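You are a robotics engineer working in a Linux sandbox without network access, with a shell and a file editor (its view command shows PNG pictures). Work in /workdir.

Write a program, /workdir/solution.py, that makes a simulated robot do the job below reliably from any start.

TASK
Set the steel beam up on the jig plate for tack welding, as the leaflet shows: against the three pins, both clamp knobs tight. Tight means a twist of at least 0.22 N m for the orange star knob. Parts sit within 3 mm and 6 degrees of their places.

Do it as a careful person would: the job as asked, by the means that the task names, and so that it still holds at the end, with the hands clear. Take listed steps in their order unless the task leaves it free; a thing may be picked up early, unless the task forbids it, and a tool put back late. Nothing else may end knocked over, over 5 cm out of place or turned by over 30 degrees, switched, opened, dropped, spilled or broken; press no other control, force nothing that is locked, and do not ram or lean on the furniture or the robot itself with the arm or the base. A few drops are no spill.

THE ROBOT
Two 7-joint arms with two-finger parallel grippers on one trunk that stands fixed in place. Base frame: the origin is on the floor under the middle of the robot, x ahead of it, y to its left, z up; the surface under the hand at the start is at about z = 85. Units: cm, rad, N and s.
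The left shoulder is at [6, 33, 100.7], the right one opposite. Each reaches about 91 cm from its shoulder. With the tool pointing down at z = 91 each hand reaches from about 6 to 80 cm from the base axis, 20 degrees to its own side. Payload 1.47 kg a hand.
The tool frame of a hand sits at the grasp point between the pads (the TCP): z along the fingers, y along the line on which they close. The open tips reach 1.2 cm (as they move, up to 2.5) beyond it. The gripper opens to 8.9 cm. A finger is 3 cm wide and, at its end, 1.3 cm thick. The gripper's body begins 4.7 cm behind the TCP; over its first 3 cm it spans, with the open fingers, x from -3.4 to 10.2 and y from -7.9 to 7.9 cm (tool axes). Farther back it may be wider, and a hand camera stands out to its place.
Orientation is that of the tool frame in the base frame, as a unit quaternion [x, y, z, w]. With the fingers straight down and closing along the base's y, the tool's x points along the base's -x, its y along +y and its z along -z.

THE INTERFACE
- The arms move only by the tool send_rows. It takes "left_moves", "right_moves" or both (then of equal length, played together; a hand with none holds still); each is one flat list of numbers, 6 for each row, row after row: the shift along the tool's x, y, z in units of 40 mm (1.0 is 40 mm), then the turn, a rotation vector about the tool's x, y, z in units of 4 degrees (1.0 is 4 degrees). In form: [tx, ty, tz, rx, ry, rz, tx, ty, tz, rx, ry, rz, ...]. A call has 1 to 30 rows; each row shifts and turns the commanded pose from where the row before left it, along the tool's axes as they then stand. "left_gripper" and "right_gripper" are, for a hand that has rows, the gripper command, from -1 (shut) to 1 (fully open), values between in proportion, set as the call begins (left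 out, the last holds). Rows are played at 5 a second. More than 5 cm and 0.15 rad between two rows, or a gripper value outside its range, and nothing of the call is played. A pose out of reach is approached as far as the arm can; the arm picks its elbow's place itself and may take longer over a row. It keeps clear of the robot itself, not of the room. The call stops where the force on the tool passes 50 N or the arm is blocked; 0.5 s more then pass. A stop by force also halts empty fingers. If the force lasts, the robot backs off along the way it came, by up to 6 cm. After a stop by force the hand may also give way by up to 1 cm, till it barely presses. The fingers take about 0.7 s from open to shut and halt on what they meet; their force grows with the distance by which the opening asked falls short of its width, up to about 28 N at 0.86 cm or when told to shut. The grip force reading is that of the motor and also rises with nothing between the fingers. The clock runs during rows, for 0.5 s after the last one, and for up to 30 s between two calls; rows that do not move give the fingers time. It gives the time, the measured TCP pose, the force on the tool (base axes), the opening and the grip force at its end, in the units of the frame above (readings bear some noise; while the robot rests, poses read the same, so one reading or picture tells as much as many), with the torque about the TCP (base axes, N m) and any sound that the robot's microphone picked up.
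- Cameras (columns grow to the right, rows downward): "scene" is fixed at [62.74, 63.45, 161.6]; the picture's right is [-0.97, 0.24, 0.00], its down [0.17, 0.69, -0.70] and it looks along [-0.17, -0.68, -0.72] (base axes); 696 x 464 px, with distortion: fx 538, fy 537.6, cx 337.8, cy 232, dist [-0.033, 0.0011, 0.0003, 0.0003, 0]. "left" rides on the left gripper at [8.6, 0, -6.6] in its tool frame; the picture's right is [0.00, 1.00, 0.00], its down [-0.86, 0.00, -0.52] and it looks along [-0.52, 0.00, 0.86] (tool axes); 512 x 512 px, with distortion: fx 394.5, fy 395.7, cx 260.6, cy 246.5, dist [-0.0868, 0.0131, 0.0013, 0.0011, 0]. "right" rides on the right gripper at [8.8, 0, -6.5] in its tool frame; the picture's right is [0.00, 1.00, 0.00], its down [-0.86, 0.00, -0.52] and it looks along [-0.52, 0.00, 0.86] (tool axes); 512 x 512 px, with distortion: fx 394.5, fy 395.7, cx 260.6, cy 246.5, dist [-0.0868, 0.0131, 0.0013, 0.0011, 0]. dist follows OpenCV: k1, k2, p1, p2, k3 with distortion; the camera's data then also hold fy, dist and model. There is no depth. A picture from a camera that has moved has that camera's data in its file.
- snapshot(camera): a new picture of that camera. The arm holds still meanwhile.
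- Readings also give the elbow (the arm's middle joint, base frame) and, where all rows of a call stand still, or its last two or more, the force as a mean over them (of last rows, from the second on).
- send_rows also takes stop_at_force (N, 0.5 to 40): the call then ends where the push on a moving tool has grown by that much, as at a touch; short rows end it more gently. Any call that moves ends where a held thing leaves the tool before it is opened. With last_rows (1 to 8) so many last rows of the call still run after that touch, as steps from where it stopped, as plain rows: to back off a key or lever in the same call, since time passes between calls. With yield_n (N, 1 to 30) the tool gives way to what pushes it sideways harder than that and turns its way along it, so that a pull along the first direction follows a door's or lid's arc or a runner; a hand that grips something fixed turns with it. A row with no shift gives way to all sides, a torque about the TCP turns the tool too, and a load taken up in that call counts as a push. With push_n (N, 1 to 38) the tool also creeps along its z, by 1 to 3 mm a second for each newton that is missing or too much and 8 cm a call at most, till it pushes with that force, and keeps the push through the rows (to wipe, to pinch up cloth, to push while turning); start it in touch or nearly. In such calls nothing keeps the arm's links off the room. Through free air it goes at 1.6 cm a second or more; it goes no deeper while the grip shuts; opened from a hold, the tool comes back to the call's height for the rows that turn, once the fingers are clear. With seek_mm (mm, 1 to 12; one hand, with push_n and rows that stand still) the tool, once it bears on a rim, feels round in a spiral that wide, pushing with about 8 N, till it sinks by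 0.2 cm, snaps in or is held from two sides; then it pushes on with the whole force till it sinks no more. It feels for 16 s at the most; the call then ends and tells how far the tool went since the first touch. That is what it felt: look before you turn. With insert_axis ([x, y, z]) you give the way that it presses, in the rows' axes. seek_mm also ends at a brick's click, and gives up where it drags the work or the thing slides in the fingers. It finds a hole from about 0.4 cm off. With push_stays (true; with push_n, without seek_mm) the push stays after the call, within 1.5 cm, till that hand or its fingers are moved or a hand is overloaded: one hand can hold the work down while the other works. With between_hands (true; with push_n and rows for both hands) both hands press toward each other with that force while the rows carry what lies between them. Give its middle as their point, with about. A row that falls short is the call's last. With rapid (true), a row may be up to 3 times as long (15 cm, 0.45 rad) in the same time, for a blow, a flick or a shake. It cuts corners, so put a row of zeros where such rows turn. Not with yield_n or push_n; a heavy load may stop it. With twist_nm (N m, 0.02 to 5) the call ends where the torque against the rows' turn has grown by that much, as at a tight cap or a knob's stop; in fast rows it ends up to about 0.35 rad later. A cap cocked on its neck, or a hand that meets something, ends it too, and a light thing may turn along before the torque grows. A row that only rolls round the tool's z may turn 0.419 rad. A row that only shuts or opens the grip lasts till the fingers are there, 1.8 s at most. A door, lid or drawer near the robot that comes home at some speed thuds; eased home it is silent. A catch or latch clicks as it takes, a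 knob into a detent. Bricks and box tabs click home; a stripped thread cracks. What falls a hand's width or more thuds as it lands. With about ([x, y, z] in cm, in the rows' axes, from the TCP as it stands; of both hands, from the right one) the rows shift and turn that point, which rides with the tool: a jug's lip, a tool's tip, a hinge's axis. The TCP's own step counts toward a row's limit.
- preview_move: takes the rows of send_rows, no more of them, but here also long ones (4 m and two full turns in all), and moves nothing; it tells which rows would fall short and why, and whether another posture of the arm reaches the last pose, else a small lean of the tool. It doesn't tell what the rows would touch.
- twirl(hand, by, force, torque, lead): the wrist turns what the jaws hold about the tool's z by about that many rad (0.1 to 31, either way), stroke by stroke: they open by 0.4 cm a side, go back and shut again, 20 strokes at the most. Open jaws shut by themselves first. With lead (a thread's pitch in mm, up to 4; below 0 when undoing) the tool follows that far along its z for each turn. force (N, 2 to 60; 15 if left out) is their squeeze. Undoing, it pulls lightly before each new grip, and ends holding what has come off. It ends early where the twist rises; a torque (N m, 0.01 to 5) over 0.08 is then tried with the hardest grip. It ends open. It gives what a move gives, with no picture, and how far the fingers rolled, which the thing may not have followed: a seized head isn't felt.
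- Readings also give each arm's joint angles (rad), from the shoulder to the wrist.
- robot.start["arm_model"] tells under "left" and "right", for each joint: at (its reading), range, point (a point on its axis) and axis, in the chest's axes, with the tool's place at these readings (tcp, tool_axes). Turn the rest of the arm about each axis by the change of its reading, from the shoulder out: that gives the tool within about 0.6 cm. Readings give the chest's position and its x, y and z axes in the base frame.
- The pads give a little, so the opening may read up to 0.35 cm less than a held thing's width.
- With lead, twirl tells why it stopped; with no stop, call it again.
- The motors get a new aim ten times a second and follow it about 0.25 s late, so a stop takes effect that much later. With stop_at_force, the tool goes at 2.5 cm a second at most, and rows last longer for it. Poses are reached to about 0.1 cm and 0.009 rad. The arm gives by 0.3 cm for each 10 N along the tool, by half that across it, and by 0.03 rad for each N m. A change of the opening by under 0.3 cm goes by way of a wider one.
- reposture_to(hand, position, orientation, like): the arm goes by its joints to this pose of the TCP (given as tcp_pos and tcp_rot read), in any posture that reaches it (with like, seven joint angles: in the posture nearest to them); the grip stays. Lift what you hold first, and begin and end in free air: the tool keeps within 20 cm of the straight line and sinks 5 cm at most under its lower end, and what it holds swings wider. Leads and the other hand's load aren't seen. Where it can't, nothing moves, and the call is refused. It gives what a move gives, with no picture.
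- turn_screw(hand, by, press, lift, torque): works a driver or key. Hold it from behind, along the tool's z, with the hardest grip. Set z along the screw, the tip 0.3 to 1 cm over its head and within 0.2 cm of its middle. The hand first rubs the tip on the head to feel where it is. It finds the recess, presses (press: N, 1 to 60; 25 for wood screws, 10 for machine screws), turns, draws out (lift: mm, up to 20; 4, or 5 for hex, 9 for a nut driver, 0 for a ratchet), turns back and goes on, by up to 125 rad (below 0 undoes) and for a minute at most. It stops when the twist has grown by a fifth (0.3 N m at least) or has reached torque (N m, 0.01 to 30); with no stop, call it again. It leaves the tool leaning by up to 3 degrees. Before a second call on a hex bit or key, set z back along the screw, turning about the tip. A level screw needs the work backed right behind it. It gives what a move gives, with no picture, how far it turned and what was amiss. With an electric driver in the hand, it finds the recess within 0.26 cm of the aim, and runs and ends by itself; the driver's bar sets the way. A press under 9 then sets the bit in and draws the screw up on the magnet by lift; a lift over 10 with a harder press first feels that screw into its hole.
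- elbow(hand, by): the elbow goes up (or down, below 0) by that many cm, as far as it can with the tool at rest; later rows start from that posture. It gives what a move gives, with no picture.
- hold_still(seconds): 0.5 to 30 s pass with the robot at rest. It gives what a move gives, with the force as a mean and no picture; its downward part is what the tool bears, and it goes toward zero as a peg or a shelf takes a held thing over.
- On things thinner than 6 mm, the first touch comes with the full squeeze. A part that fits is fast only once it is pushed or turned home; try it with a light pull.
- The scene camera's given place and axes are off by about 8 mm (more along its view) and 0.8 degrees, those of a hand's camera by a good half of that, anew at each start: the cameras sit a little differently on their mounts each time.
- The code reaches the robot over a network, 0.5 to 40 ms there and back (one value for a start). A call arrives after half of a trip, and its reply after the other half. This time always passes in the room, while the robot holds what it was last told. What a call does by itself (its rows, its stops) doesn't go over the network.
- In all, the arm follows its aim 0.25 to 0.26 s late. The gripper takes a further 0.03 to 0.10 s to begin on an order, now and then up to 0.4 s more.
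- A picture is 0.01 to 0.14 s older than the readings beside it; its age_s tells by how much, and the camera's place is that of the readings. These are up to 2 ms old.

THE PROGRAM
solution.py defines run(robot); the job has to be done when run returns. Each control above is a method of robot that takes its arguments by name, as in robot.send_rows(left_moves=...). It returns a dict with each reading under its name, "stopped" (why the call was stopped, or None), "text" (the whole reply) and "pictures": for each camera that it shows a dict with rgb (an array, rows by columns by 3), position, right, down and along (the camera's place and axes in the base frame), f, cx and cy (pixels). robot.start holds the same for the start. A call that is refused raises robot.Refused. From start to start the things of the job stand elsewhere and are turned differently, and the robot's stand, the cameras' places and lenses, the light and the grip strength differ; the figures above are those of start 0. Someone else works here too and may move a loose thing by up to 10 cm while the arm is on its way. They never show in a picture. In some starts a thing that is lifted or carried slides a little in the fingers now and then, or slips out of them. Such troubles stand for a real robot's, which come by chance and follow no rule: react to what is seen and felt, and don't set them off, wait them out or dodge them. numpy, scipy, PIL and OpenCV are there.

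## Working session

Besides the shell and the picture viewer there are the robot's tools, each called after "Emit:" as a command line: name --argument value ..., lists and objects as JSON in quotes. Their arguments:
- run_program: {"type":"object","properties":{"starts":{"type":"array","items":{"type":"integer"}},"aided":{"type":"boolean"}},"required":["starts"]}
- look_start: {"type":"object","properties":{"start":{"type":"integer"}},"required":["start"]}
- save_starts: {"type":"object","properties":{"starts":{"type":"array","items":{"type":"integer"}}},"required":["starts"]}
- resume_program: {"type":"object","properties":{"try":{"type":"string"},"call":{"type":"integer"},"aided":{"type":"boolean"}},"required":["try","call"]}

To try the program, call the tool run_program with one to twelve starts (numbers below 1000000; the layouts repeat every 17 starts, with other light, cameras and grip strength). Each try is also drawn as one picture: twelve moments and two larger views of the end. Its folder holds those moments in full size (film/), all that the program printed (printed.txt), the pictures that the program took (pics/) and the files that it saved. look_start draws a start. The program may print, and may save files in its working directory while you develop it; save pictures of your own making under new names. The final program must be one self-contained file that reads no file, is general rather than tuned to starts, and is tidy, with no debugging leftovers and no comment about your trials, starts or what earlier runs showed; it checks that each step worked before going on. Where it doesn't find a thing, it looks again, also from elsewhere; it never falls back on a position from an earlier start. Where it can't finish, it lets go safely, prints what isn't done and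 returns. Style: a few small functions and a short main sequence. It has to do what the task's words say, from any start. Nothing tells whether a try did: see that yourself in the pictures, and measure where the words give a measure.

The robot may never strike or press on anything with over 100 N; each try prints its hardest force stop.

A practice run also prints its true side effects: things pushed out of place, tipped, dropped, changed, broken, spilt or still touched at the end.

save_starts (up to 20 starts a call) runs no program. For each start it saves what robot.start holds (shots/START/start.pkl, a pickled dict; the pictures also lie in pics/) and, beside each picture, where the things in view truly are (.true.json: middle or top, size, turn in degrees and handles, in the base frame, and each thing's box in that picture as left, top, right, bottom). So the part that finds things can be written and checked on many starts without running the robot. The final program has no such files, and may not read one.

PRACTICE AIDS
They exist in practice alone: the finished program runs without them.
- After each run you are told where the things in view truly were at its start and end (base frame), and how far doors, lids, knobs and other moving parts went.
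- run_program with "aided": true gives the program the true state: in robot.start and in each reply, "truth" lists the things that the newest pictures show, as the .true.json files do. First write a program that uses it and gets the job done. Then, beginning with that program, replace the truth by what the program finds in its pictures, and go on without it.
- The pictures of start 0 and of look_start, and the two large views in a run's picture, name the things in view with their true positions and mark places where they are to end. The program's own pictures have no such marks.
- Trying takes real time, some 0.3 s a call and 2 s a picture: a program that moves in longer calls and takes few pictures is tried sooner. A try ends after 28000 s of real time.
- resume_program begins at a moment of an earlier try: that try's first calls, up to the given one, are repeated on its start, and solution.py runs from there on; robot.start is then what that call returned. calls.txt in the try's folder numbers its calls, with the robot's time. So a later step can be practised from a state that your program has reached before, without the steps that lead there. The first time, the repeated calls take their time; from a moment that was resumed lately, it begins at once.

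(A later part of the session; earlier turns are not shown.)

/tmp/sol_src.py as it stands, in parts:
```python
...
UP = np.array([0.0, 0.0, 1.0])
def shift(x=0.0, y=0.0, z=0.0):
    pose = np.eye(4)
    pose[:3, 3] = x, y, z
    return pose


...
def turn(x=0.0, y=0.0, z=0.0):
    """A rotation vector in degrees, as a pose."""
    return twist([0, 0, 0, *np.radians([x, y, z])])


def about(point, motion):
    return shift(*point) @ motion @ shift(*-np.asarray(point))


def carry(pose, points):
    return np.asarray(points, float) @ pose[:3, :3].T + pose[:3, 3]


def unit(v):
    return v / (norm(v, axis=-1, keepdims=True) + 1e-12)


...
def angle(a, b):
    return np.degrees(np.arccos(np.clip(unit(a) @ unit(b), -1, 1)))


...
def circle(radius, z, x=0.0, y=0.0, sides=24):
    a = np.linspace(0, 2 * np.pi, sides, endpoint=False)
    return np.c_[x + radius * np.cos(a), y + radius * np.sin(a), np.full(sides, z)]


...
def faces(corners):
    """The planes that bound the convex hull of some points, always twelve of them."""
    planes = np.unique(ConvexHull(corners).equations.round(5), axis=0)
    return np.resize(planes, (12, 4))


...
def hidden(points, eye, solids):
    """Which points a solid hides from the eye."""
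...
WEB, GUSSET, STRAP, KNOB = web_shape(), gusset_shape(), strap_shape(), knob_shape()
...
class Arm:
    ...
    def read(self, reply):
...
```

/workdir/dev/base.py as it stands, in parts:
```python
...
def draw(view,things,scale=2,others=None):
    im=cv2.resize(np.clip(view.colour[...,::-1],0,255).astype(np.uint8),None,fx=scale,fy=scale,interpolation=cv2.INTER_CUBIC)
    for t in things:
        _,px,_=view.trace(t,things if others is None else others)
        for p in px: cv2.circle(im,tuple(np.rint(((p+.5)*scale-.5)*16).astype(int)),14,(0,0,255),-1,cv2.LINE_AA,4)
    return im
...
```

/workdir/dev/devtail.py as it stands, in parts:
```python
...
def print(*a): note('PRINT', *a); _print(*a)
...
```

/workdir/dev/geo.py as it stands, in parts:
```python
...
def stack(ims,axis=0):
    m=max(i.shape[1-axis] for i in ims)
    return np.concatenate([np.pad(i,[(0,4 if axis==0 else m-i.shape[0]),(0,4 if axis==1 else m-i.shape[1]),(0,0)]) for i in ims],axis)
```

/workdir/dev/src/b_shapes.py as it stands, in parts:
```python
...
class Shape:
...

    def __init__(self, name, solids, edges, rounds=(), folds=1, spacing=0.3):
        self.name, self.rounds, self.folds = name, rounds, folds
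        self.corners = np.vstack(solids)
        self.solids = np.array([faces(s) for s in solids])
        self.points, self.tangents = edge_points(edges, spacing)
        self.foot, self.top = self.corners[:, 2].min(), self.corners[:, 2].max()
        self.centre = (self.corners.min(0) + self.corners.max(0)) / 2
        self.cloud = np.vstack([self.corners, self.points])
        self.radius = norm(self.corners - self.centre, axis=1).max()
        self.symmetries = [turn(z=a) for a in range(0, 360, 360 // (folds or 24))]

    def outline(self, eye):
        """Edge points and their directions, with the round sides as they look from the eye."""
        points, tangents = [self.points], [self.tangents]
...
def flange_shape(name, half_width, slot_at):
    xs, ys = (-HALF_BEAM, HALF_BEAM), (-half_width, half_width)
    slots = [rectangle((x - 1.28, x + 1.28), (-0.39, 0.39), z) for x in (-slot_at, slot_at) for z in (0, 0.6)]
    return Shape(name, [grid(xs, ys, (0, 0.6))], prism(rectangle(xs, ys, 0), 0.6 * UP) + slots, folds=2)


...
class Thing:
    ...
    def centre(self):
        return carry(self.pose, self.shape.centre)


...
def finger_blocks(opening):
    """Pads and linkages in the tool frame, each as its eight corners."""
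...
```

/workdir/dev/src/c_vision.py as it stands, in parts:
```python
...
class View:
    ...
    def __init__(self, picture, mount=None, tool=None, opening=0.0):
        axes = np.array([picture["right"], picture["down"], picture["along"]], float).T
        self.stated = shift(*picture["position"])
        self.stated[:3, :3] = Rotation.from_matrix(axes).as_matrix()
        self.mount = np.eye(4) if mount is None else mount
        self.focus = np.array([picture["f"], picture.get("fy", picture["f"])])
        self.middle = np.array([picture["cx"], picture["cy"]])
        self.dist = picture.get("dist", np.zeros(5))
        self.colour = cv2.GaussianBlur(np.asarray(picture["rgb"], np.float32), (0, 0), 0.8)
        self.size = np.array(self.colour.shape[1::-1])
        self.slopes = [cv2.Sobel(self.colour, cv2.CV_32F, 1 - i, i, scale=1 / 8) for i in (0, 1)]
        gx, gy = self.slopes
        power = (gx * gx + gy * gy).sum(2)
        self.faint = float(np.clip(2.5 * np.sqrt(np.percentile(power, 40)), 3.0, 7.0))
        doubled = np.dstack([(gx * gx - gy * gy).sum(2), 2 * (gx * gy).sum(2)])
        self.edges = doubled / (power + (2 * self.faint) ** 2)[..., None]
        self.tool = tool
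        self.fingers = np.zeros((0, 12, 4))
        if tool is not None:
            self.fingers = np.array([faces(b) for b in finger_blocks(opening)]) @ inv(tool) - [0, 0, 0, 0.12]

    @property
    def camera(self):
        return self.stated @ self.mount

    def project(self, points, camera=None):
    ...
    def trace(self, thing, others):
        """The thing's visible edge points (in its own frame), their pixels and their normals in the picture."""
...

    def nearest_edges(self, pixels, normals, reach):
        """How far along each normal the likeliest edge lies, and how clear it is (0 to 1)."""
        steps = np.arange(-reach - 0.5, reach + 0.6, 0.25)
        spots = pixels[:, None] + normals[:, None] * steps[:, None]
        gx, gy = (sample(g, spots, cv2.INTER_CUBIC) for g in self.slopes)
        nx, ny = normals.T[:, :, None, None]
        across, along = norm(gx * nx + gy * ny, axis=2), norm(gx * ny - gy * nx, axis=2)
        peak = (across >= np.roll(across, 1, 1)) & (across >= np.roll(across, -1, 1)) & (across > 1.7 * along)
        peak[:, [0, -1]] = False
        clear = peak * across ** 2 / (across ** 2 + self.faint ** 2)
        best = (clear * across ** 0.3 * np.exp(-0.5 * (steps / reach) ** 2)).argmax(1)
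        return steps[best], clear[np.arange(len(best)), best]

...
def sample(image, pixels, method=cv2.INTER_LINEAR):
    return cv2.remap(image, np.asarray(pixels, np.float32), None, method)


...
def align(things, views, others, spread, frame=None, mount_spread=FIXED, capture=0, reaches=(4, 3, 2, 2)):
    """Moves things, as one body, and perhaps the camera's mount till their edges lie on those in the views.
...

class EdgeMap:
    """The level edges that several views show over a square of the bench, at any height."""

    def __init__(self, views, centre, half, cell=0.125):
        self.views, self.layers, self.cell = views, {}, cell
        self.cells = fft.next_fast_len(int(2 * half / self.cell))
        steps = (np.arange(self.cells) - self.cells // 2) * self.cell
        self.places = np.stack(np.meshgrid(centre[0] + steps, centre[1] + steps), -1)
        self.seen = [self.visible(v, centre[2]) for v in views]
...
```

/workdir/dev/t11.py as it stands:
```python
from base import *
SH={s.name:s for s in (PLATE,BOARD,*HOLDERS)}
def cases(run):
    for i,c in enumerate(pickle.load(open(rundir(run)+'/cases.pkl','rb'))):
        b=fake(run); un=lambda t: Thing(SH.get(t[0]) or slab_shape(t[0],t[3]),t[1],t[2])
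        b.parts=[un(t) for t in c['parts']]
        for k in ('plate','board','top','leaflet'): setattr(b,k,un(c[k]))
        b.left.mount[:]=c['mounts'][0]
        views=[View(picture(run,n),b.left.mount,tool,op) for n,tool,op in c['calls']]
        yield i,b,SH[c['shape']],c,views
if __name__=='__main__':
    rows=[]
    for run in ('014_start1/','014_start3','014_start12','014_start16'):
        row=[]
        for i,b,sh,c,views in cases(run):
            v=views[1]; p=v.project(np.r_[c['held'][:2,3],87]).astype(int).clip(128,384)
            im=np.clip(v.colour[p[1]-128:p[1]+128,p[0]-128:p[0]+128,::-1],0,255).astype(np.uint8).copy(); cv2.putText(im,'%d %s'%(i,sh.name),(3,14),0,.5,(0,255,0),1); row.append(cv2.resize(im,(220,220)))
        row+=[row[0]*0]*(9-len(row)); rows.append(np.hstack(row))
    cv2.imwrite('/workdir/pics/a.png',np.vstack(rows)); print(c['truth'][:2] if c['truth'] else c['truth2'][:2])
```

View /workdir/pics/a.png

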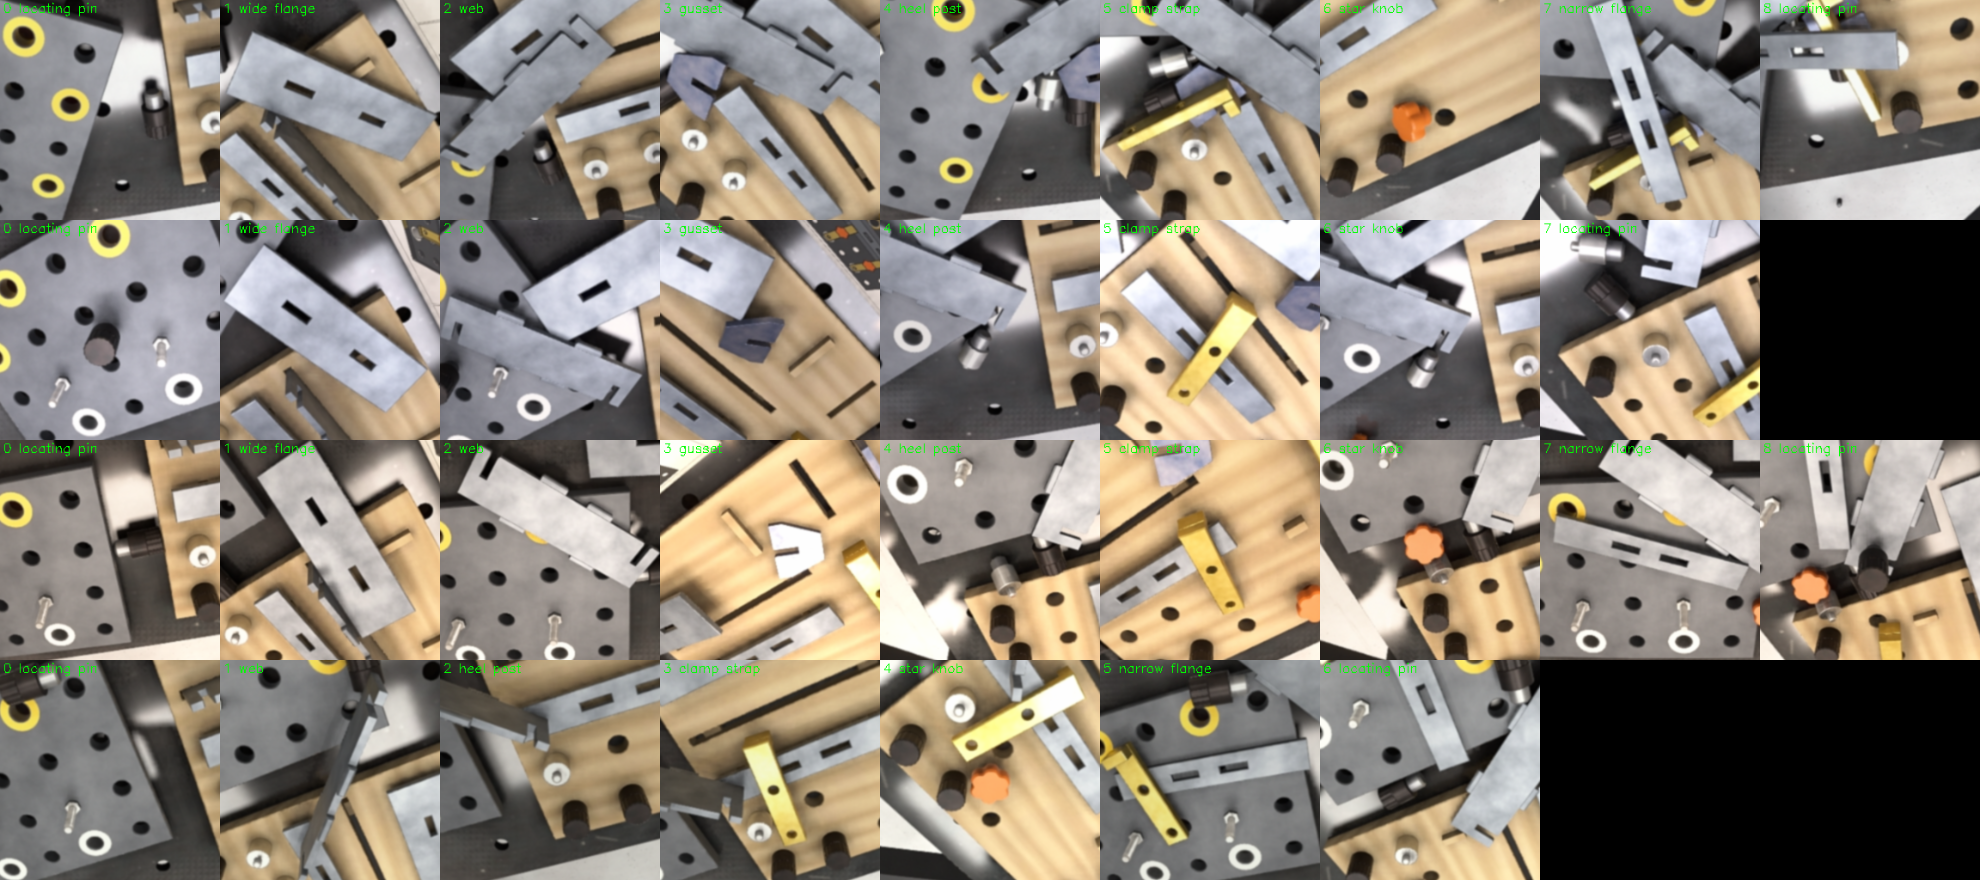

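```bash
cd /workdir/dev; cp -r src src_v1; python - <<'EOF'
s=open('src/c_vision.py').read()
i=s.index('class EdgeMap:')
s=s[:i]+'''class EdgeField:
    """How clearly some views show an edge at each point of a box over the bench, for any direction of that edge."""

    def __init__(self, views, centre, half, heights, cell, known=()):
        steps = np.arange(-half, half, cell)
        self.cell, self.corner = cell, np.array([centre[0] - half, centre[1] - half, heights[0]])
        points = np.stack(np.meshgrid(heights, centre[1] + steps, centre[0] + steps, indexing="ij")[::-1], -1)
        self.size, self.sights, self.layers = np.array(points.shape[2::-1]), [], {}
        points, seen = points.reshape(-1, len(steps), 3), 0.5
        for view in views:
            local = carry(inv(view.camera), points).astype(np.float32)
            blur = 0.5 * cell * view.focus[0] / norm(view.camera[:3, 3] - centre)
            found = sample(view.strange_edges(known, blur), view.project(points))
            self.sights.append((view.camera[:3, :3], *np.moveaxis(local[..., :2] / local[..., 2:].clip(1), -1, 0),
                                found[..., 0].copy(), found[..., 1].copy()))
            seen = seen + found[..., 2]
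        self.scale = 100 / np.maximum(seen, 0.5 + 0.6 * len(views))

    def along(self, direction):
        """The clearness in per cent of edges that run in a direction; below 0 where edges cross it."""
        key = tuple(np.rint(3 * direction).astype(int))
        key = max(key, tuple(-k for k in key))
        if key not in self.layers:
            total = 0
            for axes, x, y, cosine, sine in self.sights:
                tx, ty, tz = (unit(np.array(key)) @ axes).tolist()
                u, v = tx - x * tz, ty - y * tz
                total = total + (cosine * (v * v - u * u) - 2 * sine * u * v) / (u * u + v * v + 0.1)
            self.layers[key] = (total * self.scale).astype(np.int16).reshape(self.size[::-1])
        return self.layers[key]

    def best_place(self, points, tangents):
        """The shift that lays edge points best on the edges in the box, with its score."""
        cells = np.rint(points / self.cell).astype(int)
        low = cells.min(0)
        nx, ny, nz = self.size - (cells.max(0) - low)
        if min(nx, ny, nz) < 1:
            return 0.0, self.corner
        total = np.zeros((nz, ny, nx), np.int16)
        for (x, y, z), tangent in zip((cells - low).tolist(), tangents):
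            total += self.along(tangent)[z:z + nz, y:y + ny, x:x + nx]
        at = np.unravel_index(total.argmax(), total.shape)
        return total[at] / (100 * (len(points) + 10)), self.corner + self.cell * (at[::-1] - low)

    def search(self, shape, tilts):
        """Likely poses of a shape that is tilted in one of some ways and turned any way, the likeliest first."""
        found = []
        for tilt in tilts:
            points, tangents = seen_from_above(shape, tilt)
            span = 360 / (shape.folds or 360) if abs(tilt[2, 2]) > 0.999 else 360
            for yaw in np.arange(0, span, min(90 * self.cell / shape.radius, 12)):
                spin = turn(z=yaw)
                score, place = self.best_place(carry(spin, points), carry(spin, tangents))
                found.append((score, shift(*place) @ spin @ tilt @ shift(*-shape.centre)))
        return sorted(found, key=lambda f: -f[0])


def seen_from_above(shape, tilt):
    """Some of the edge points of a tilted shape that show from all round above it, about its centre."""
    points, tangents = shape.outline(100 * tilt[2, :3])
    eyes = carry(inv(tilt), circle(40, 100, sides=4))
    kept = np.flatnonzero(sum(hidden(points, eye, shape.solids) for eye in eyes) <= 1)
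    kept = kept[::1 + len(kept) // (90 if shape.radius < 12 else 250)]
    return carry(tilt, points[kept] - shape.centre), carry(tilt, tangents[kept])


@functools.cache
def all_tilts(shape):
    """Enough tilts of a shape to come near to any way in which it can lie."""
    n = np.arange(1500)
    z, a = 1 - (2 * n + 1) / len(n), 2.39996 * n
    ups = np.vstack([np.eye(3)[::-1], -np.eye(3), np.c_[np.sqrt(1 - z * z)[:, None] * np.c_[np.cos(a), np.sin(a)], z]])
    corners, tilts, known = shape.corners - shape.centre, [], np.full((1, len(shape.corners)), np.inf)
    for up in ups:
        if np.ptp(corners @ up) < 8 and abs(known - corners @ up).max(1).min() > min(0.9, 0.25 * shape.radius):
            known = np.vstack([known] + [corners @ (up @ s[:3, :3]) for s in shape.symmetries])
            tilts.append(turn(*unit(np.cross(up, UP) + [1e-6, 0, 0]) * angle(up, UP)))
    return tilts
'''
s=s.replace('''    def nearest_edges(self''','''    def strange_edges(self, known, blur):
        """The edges that no known thing accounts for, spread out, and where the fingers leave the view free."""
        strange, free = np.ones(self.size[::-1], np.float32), np.ones(self.size[::-1], np.float32)
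        for thing in known:
            for pixel in self.trace(thing, known)[1]:
                cv2.circle(strange, np.rint(pixel).astype(int).tolist(), 3, 0, -1)
        for block in self.finger_corners:
            outline = cv2.convexHull(self.project(block).astype(np.int32))
            cv2.polylines(cv2.fillConvexPoly(free, outline, 0), [outline], True, 0, 9)
        spread = cv2.GaussianBlur(self.edges * (strange * free)[..., None], (0, 0), blur)
        spread /= np.hypot(norm(spread, axis=2), 0.6 / (1 + blur))[..., None]
        return np.dstack([spread, free])

    def nearest_edges(self''')
s=s.replace('''        self.fingers = np.zeros((0, 12, 4))
        if tool is not None:
            self.fingers = np.array([faces(b) for b in finger_blocks(opening)]) @ inv(tool) - [0, 0, 0, 0.12]
''','''        self.finger_corners = [] if tool is None else [carry(tool, b) for b in finger_blocks(opening)]
        self.fingers = np.reshape([faces(b) - [0, 0, 0, 0.12] for b in self.finger_corners], (-1, 12, 4))
''')
open('src/c_vision.py','w').write(s)
s=open('src/b_shapes.py').read()
s=s.replace('''rounds=(), folds=1, spacing=0.3):''','''rounds=(), folds=1, flips=False, spacing=0.3):''')
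s=s.replace('''        self.symmetries = [turn(z=a) for a in range(0, 360, 360 // (folds or 24))]
''','''        self.symmetries = [turn(z=a) for a in range(0, 360, 360 // (folds or 24))]
        if flips:
            self.symmetries += [s @ about(self.centre, turn(x=180)) for s in self.symmetries]
''')
s=s.replace("0.6 * UP) + slots, folds=2)","0.6 * UP) + slots, folds=2, flips=True)")
open('src/b_shapes.py','w').write(s)
EOF
cat > t12.py <<'EOF'
from t11 import *
def loose_search(b,sh,views,centre,cell=.4,K=20):
    t0=time.time()
    f=EdgeField(views,centre,14+sh.radius,np.arange(85,94.5,cell),cell,b.things); t1=time.time()
    c=f.search(sh,all_tilts(sh)); t2=time.time()
    out=[];tried=[]
    for n,(s,p) in enumerate(c):
        th=Thing(sh,p)
        if any(norm(th.corners-o,axis=1).max()<1.0 for o in tried): continue
        tried.append(th.corners)
        align([th],views,b.things,np.array([.5,.5,.5,.2,.2,.2]),reaches=(6,4,3,2,2))
        out.append((b.score(th,views),th,s,len(tried)))
        if len(tried)>=K: break
    return sorted(out,key=lambda o:-o[0]),(t1-t0,t2-t1,time.time()-t2,len(c))
if __name__=='__main__':
  rows=[]
  for run in sys.argv[1:]:
    row=[]
    for i,b,sh,c,views in cases(run):
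        out,t=loose_search(b,sh,views,np.r_[c['held'][:2,3],87])
        tr=[x for x in (c['truth2'] or []) + (c['truth'] or []) if sh.name in x['name'] and all(norm(p.centre-x['centre'])>1 for p in b.parts if p.shape is sh)]
        s,th,cs,rank=out[0]; d=min([norm(th.centre-x['centre']) for x in tr]+[99])
        alt=max([o[0] for o in out if norm(o[1].centre-th.centre)>2]+[0])
        print(run,i,sh.name,'score %.2f alt %.2f coarse %.2f rank %d err %.2f tilt %.0f'%(s,alt,cs,rank,d,angle(th.pose[:3,2],UP)),[x['tilt'] for x in tr][:2],'t %.0f %.0f %.0f n%d'%t,flush=True)
        v=views[1]; p=v.project(th.centre).astype(int).clip(90,422)*2
        im=draw(v,[th],2,b.things)[p[1]-180:p[1]+180,p[0]-180:p[0]+180]; im=cv2.resize(im,(220,220),interpolation=cv2.INTER_AREA); cv2.putText(im,'%d %.2f'%(i,s),(3,14),0,.5,(0,255,0),1); row.append(im)
    row+=[row[0]*0]*(9-len(row)); cv2.imwrite('/workdir/pics/r_%s.png'%run.strip('/'),np.hstack(row))
EOF
export OMP_NUM_THREADS=1 OPENBLAS_NUM_THREADS=1; (python t12.py 014_start1/ 014_start16 > /tmp/a.txt 2>&1 & python t12.py 014_start3 014_start12 > /tmp/b.txt 2>&1; wait); cat /tmp/a.txt /tmp/b.txt
```

```text
014_start1/ 0 locating pin score 0.63 alt 0.34 coarse 0.21 rank 1 err 0.15 tilt 90 [90, 90] t 1 2 3 n272
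014_start1/ 1 wide flange score 0.80 alt 0.44 coarse 0.39 rank 10 err 0.06 tilt 6 [5, 5] t 1 9 6 n1886
014_start1/ 2 web score 0.74 alt 0.45 coarse 0.27 rank 17 err 0.05 tilt 74 [75, 75] t 1 19 7 n3690
014_start1/ 3 gusset score 0.63 alt 0.46 coarse 0.29 rank 10 err 0.11 tilt 112 [112, 112] t 1 7 4 n1261
014_start1/ 4 heel post score 0.59 alt 0.40 coarse 0.21 rank 5 err 13.41 tilt 150 [90, 90] t 1 2 3 n272
014_start1/ 5 clamp strap score 0.76 alt 0.69 coarse 0.34 rank 20 err 0.08 tilt 91 [91, 91] t 1 20 3 n4675
014_start1/ 6 star knob score 0.40 alt 0.37 coarse 0.27 rank 6 err 0.74 tilt 26 [52, 52] t 0 4 3 n700
014_start1/ 7 narrow flange score 0.84 alt 0.64 coarse 0.36 rank 12 err 0.07 tilt 14 [14, 14] t 1 9 4 n1452
014_start1/ 8 locating pin score 0.38 alt 0.36 coarse 0.24 rank 5 err 14.32 tilt 16 [180, 90] t 0 2 2 n272
014_start16 0 locating pin score 0.59 alt 0.34 coarse 0.19 rank 18 err 0.12 tilt 89 [90, 90] t 1 1 3 n272
014_start16 1 web score 0.48 alt 0.33 coarse 0.33 rank 2 err 15.67 tilt 137 [3, 3] t 1 14 6 n3690
014_start16 2 heel post score 0.54 alt 0.53 coarse 0.22 rank 3 err 92.18 tilt 144 [90, 90] t 1 2 3 n272
014_start16 3 clamp strap score 0.85 alt 0.48 coarse 0.38 rank 1 err 0.08 tilt 1 [0, 0] t 1 21 4 n4675
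014_start16 4 star knob score 0.71 alt 0.43 coarse 0.29 rank 11 err 0.06 tilt 1 [0, 0] t 0 5 3 n700
014_start16 5 narrow flange score 0.79 alt 0.59 coarse 0.38 rank 15 err 0.10 tilt 1 [0, 0] t 1 8 5 n1452
014_start16 6 locating pin score 0.40 alt 0.38 coarse 0.23 rank 12 err 13.07 tilt 13 [90, 90] t 0 3 3 n272
014_start3 0 locating pin score 0.88 alt 0.33 coarse 0.30 rank 2 err 0.04 tilt 1 [0, 0] t 1 2 3 n272
014_start3 1 wide flange score 0.79 alt 0.00 coarse 0.42 rank 7 err 0.07 tilt 5 [5, 5] t 1 9 6 n1886
014_start3 2 web score 0.75 alt 0.39 coarse 0.29 rank 8 err 0.03 tilt 99 [99, 99] t 1 19 6 n3690
014_start3 3 gusset score 0.65 alt 0.42 coarse 0.33 rank 3 err 0.07 tilt 82 [82, 82] t 1 7 4 n1261
014_start3 4 heel post score 0.61 alt 0.45 coarse 0.21 rank 7 err 15.98 tilt 155 [89, 89] t 0 2 4 n272
014_start3 5 clamp strap score 0.86 alt 0.63 coarse 0.34 rank 9 err 0.06 tilt 2 [0, 0] t 1 19 3 n4675
014_start3 6 star knob score 0.46 alt 0.43 coarse 0.26 rank 14 err 35.87 tilt 125 [101, 101] t 0 4 2 n700
014_start3 7 locating pin score 0.42 alt 0.37 coarse 0.22 rank 9 err 18.29 tilt 129 [90, 0] t 0 2 3 n272
014_start12 0 locating pin score 0.68 alt 0.49 coarse 0.20 rank 10 err 0.24 tilt 91 [90, 90] t 0 2 3 n272
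014_start12 1 wide flange score 0.85 alt 0.48 coarse 0.33 rank 19 err 0.10 tilt 15 [15, 15] t 1 10 6 n1886
014_start12 2 web score 0.74 alt 0.56 coarse 0.32 rank 5 err 0.09 tilt 90 [91, 91] t 1 16 6 n3690
014_start12 3 gusset score 0.71 alt 0.54 coarse 0.31 rank 16 err 0.06 tilt 90 [90, 90] t 1 7 4 n1261
014_start12 4 heel post score 0.76 alt 0.56 coarse 0.26 rank 1 err 0.07 tilt 30 [32, 32] t 0 2 3 n272
014_start12 5 clamp strap score 0.87 alt 0.48 coarse 0.39 rank 1 err 0.10 tilt 14 [14, 14] t 1 21 4 n4675
014_start12 6 star knob score 0.75 alt 0.39 coarse 0.32 rank 9 err 0.12 tilt 6 [7, 0] t 0 4 4 n700
014_start12 7 narrow flange score 0.88 alt 0.78 coarse 0.41 rank 19 err 0.13 tilt 4 [4, 4] t 1 7 4 n1452
014_start12 8 locating pin score 0.78 alt 0.39 coarse 0.28 rank 1 err 0.06 tilt 0 [0, 85] t 0 2 2 n272
```

```bash
cd /workdir/pics; python -c "
import cv2,numpy as np
cv2.imwrite('a.png',np.vstack([cv2.imread('r_014_start%d.png'%s) for s in (1,3,12,16)]))"
```

```text
(no output)
```

View /workdir/pics/a.png

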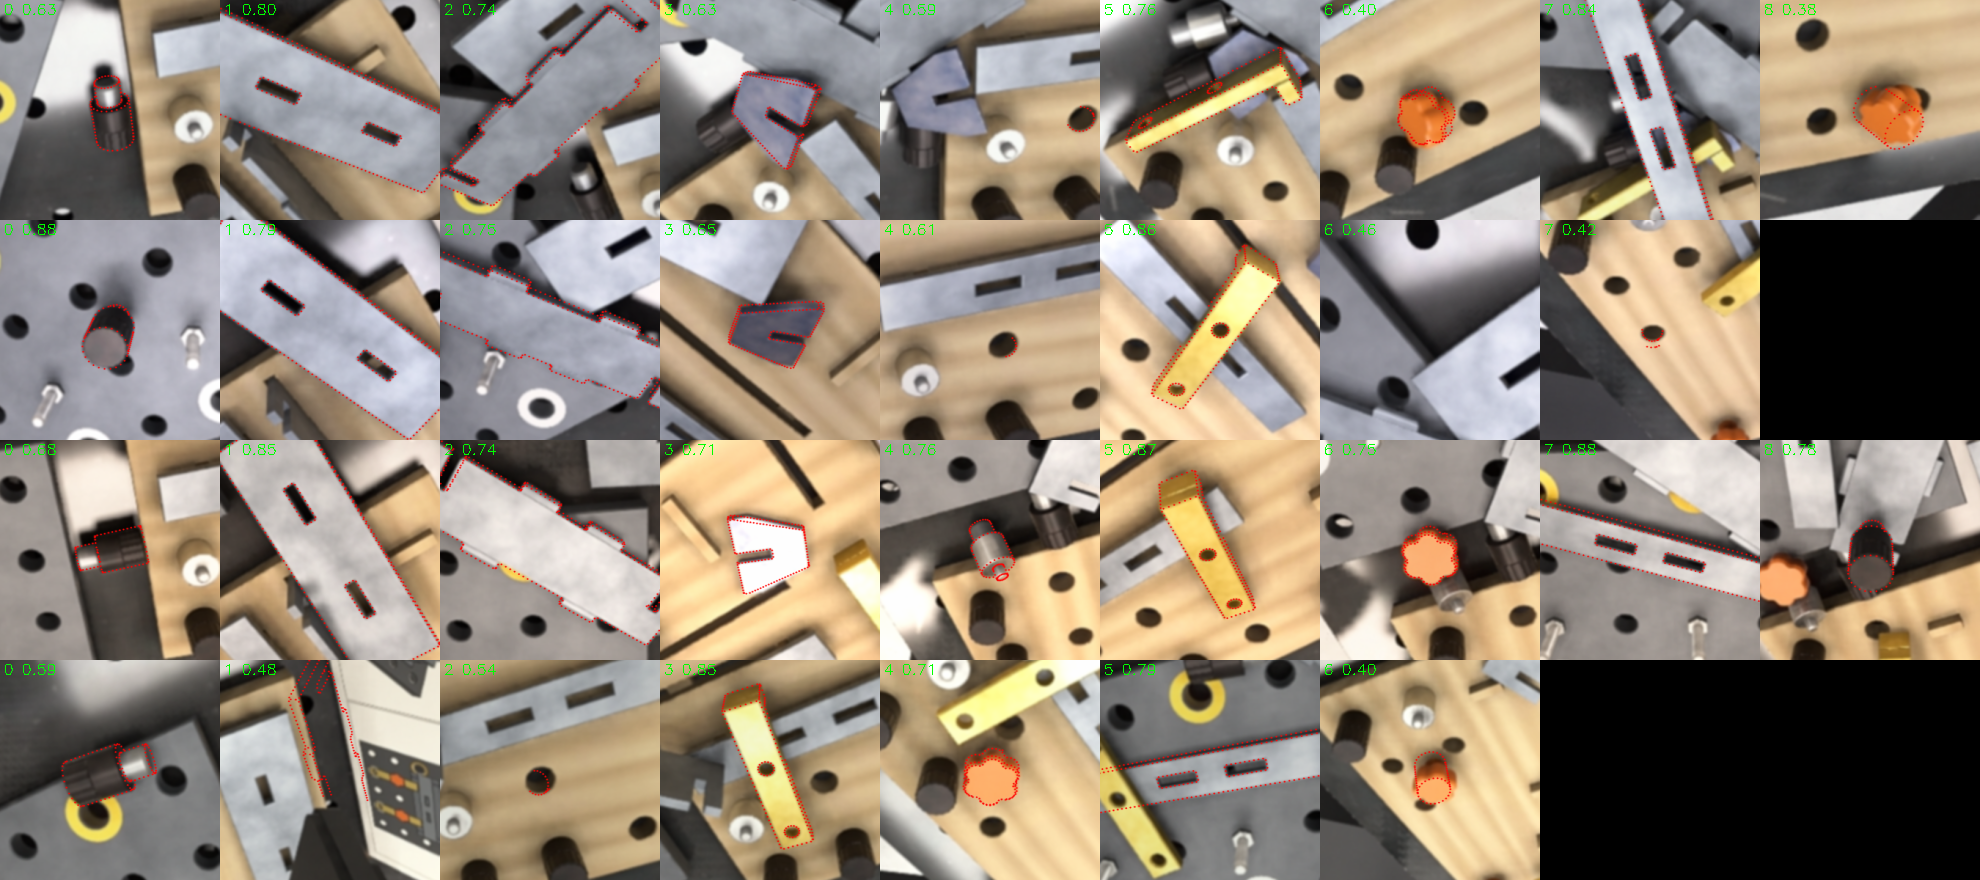

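```bash
cd /workdir/dev; cat > t13.py <<'EOF'
from t11 import *
def ortho(v,B,z,S=28):
    xs=np.arange(-17,17,1/S); ys=np.arange(15.5,-15.5,-1/S); X,Y=np.meshgrid(xs,ys)
    P=carry(B,np.dstack([X,Y,np.full_like(X,z)])); im=np.clip(sample(v.colour,v.project(P))[...,::-1],0,255).astype(np.uint8).copy()
    for x in range(-16,17,2):
        for y in range(-14,15,2): cv2.circle(im,(int((x+17)*S),int((15.5-y)*S)),2 if (x%10 or y%10) else 4,(255,0,0),-1)
    return im
cs=list(cases('014_start12'))
i,b,sh,c,views=cs[5]
cv2.imwrite('/workdir/pics/a.png',np.hstack([ortho(views[k],b.board.pose,z) for k,z in ((0,.9),(2,.9))]))
EOF
python t13.py
```

```text
(no output)
```

View /workdir/pics/a.png

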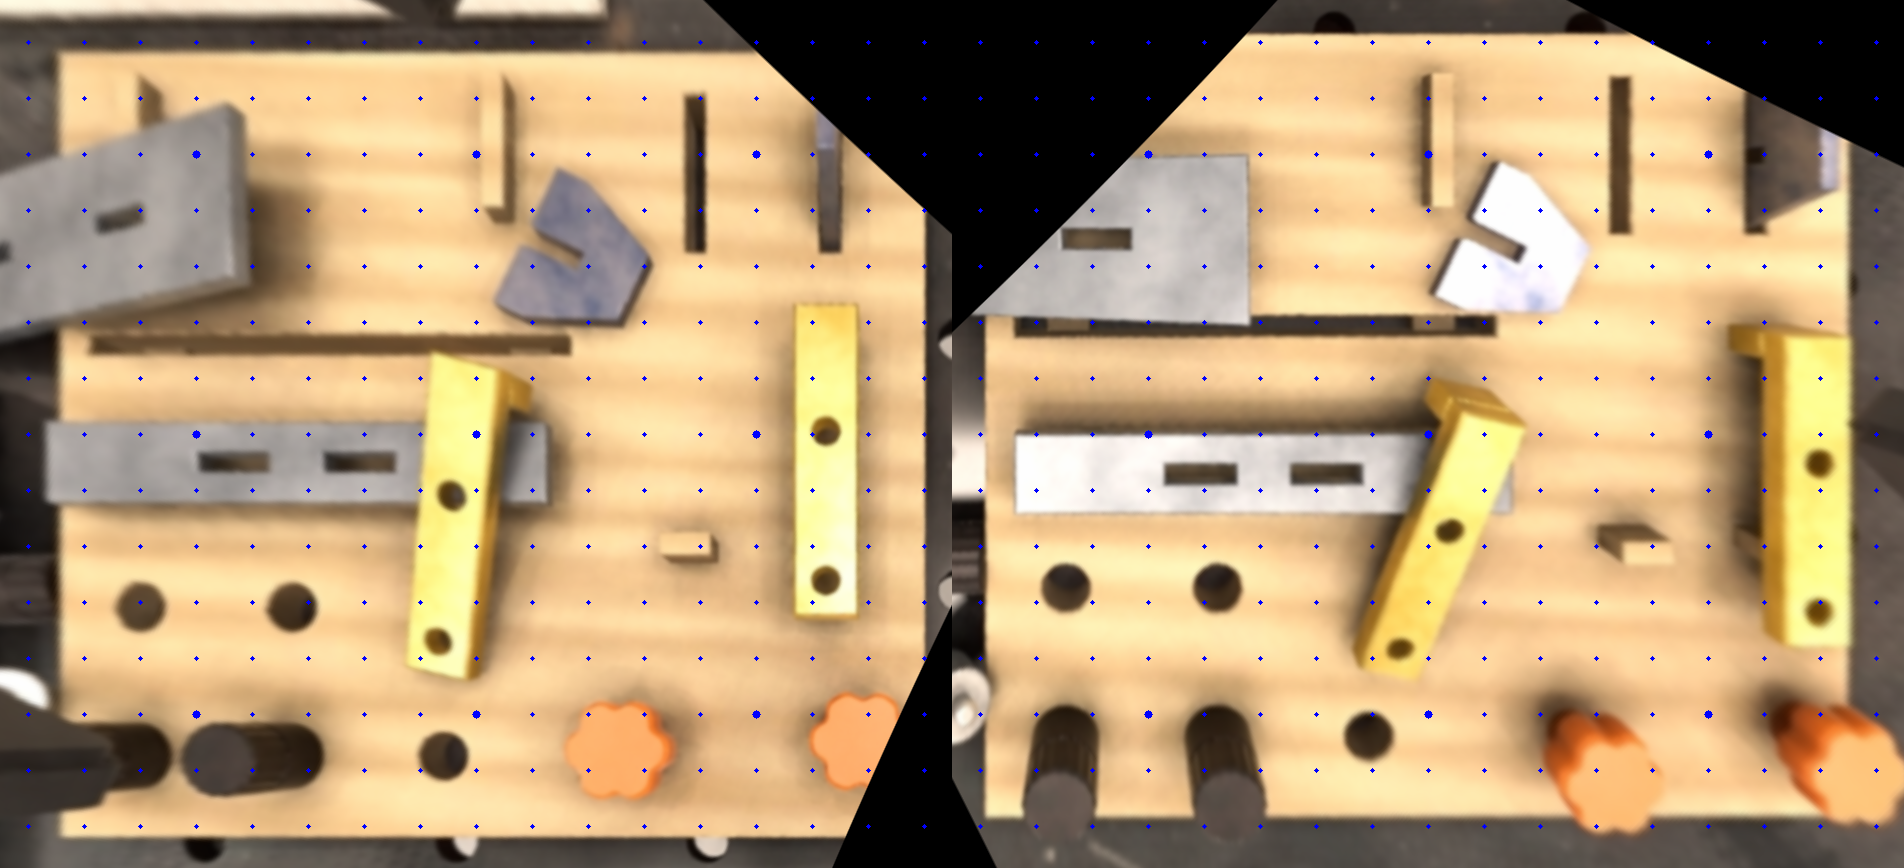

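```bash
cd /workdir/dev; cat > t14.py <<'EOF'
from t11 import *
rows=[]
for run,k,c3 in (('014_start1/',6,(42.5,8.3,88.4)),('014_start3',4,(59.3,18.5,86.1)),('014_start16',1,(65.2,5.3,88))):
    i,b,sh,c,views=list(cases(run))[k]; row=[]; h=40 if sh is not WEB else 140
    for v in views:
        p=v.project(np.array(c3)).astype(int).clip(h,512-h); row.append(cv2.resize(np.clip(v.colour[p[1]-h:p[1]+h,p[0]-h:p[0]+h,::-1],0,255).astype(np.uint8),(400,400),interpolation=cv2.INTER_CUBIC))
    rows.append(np.hstack(row))
cv2.imwrite('/workdir/pics/a.png',np.vstack(rows))
EOF
python t14.py
```

```text
(no output)
```

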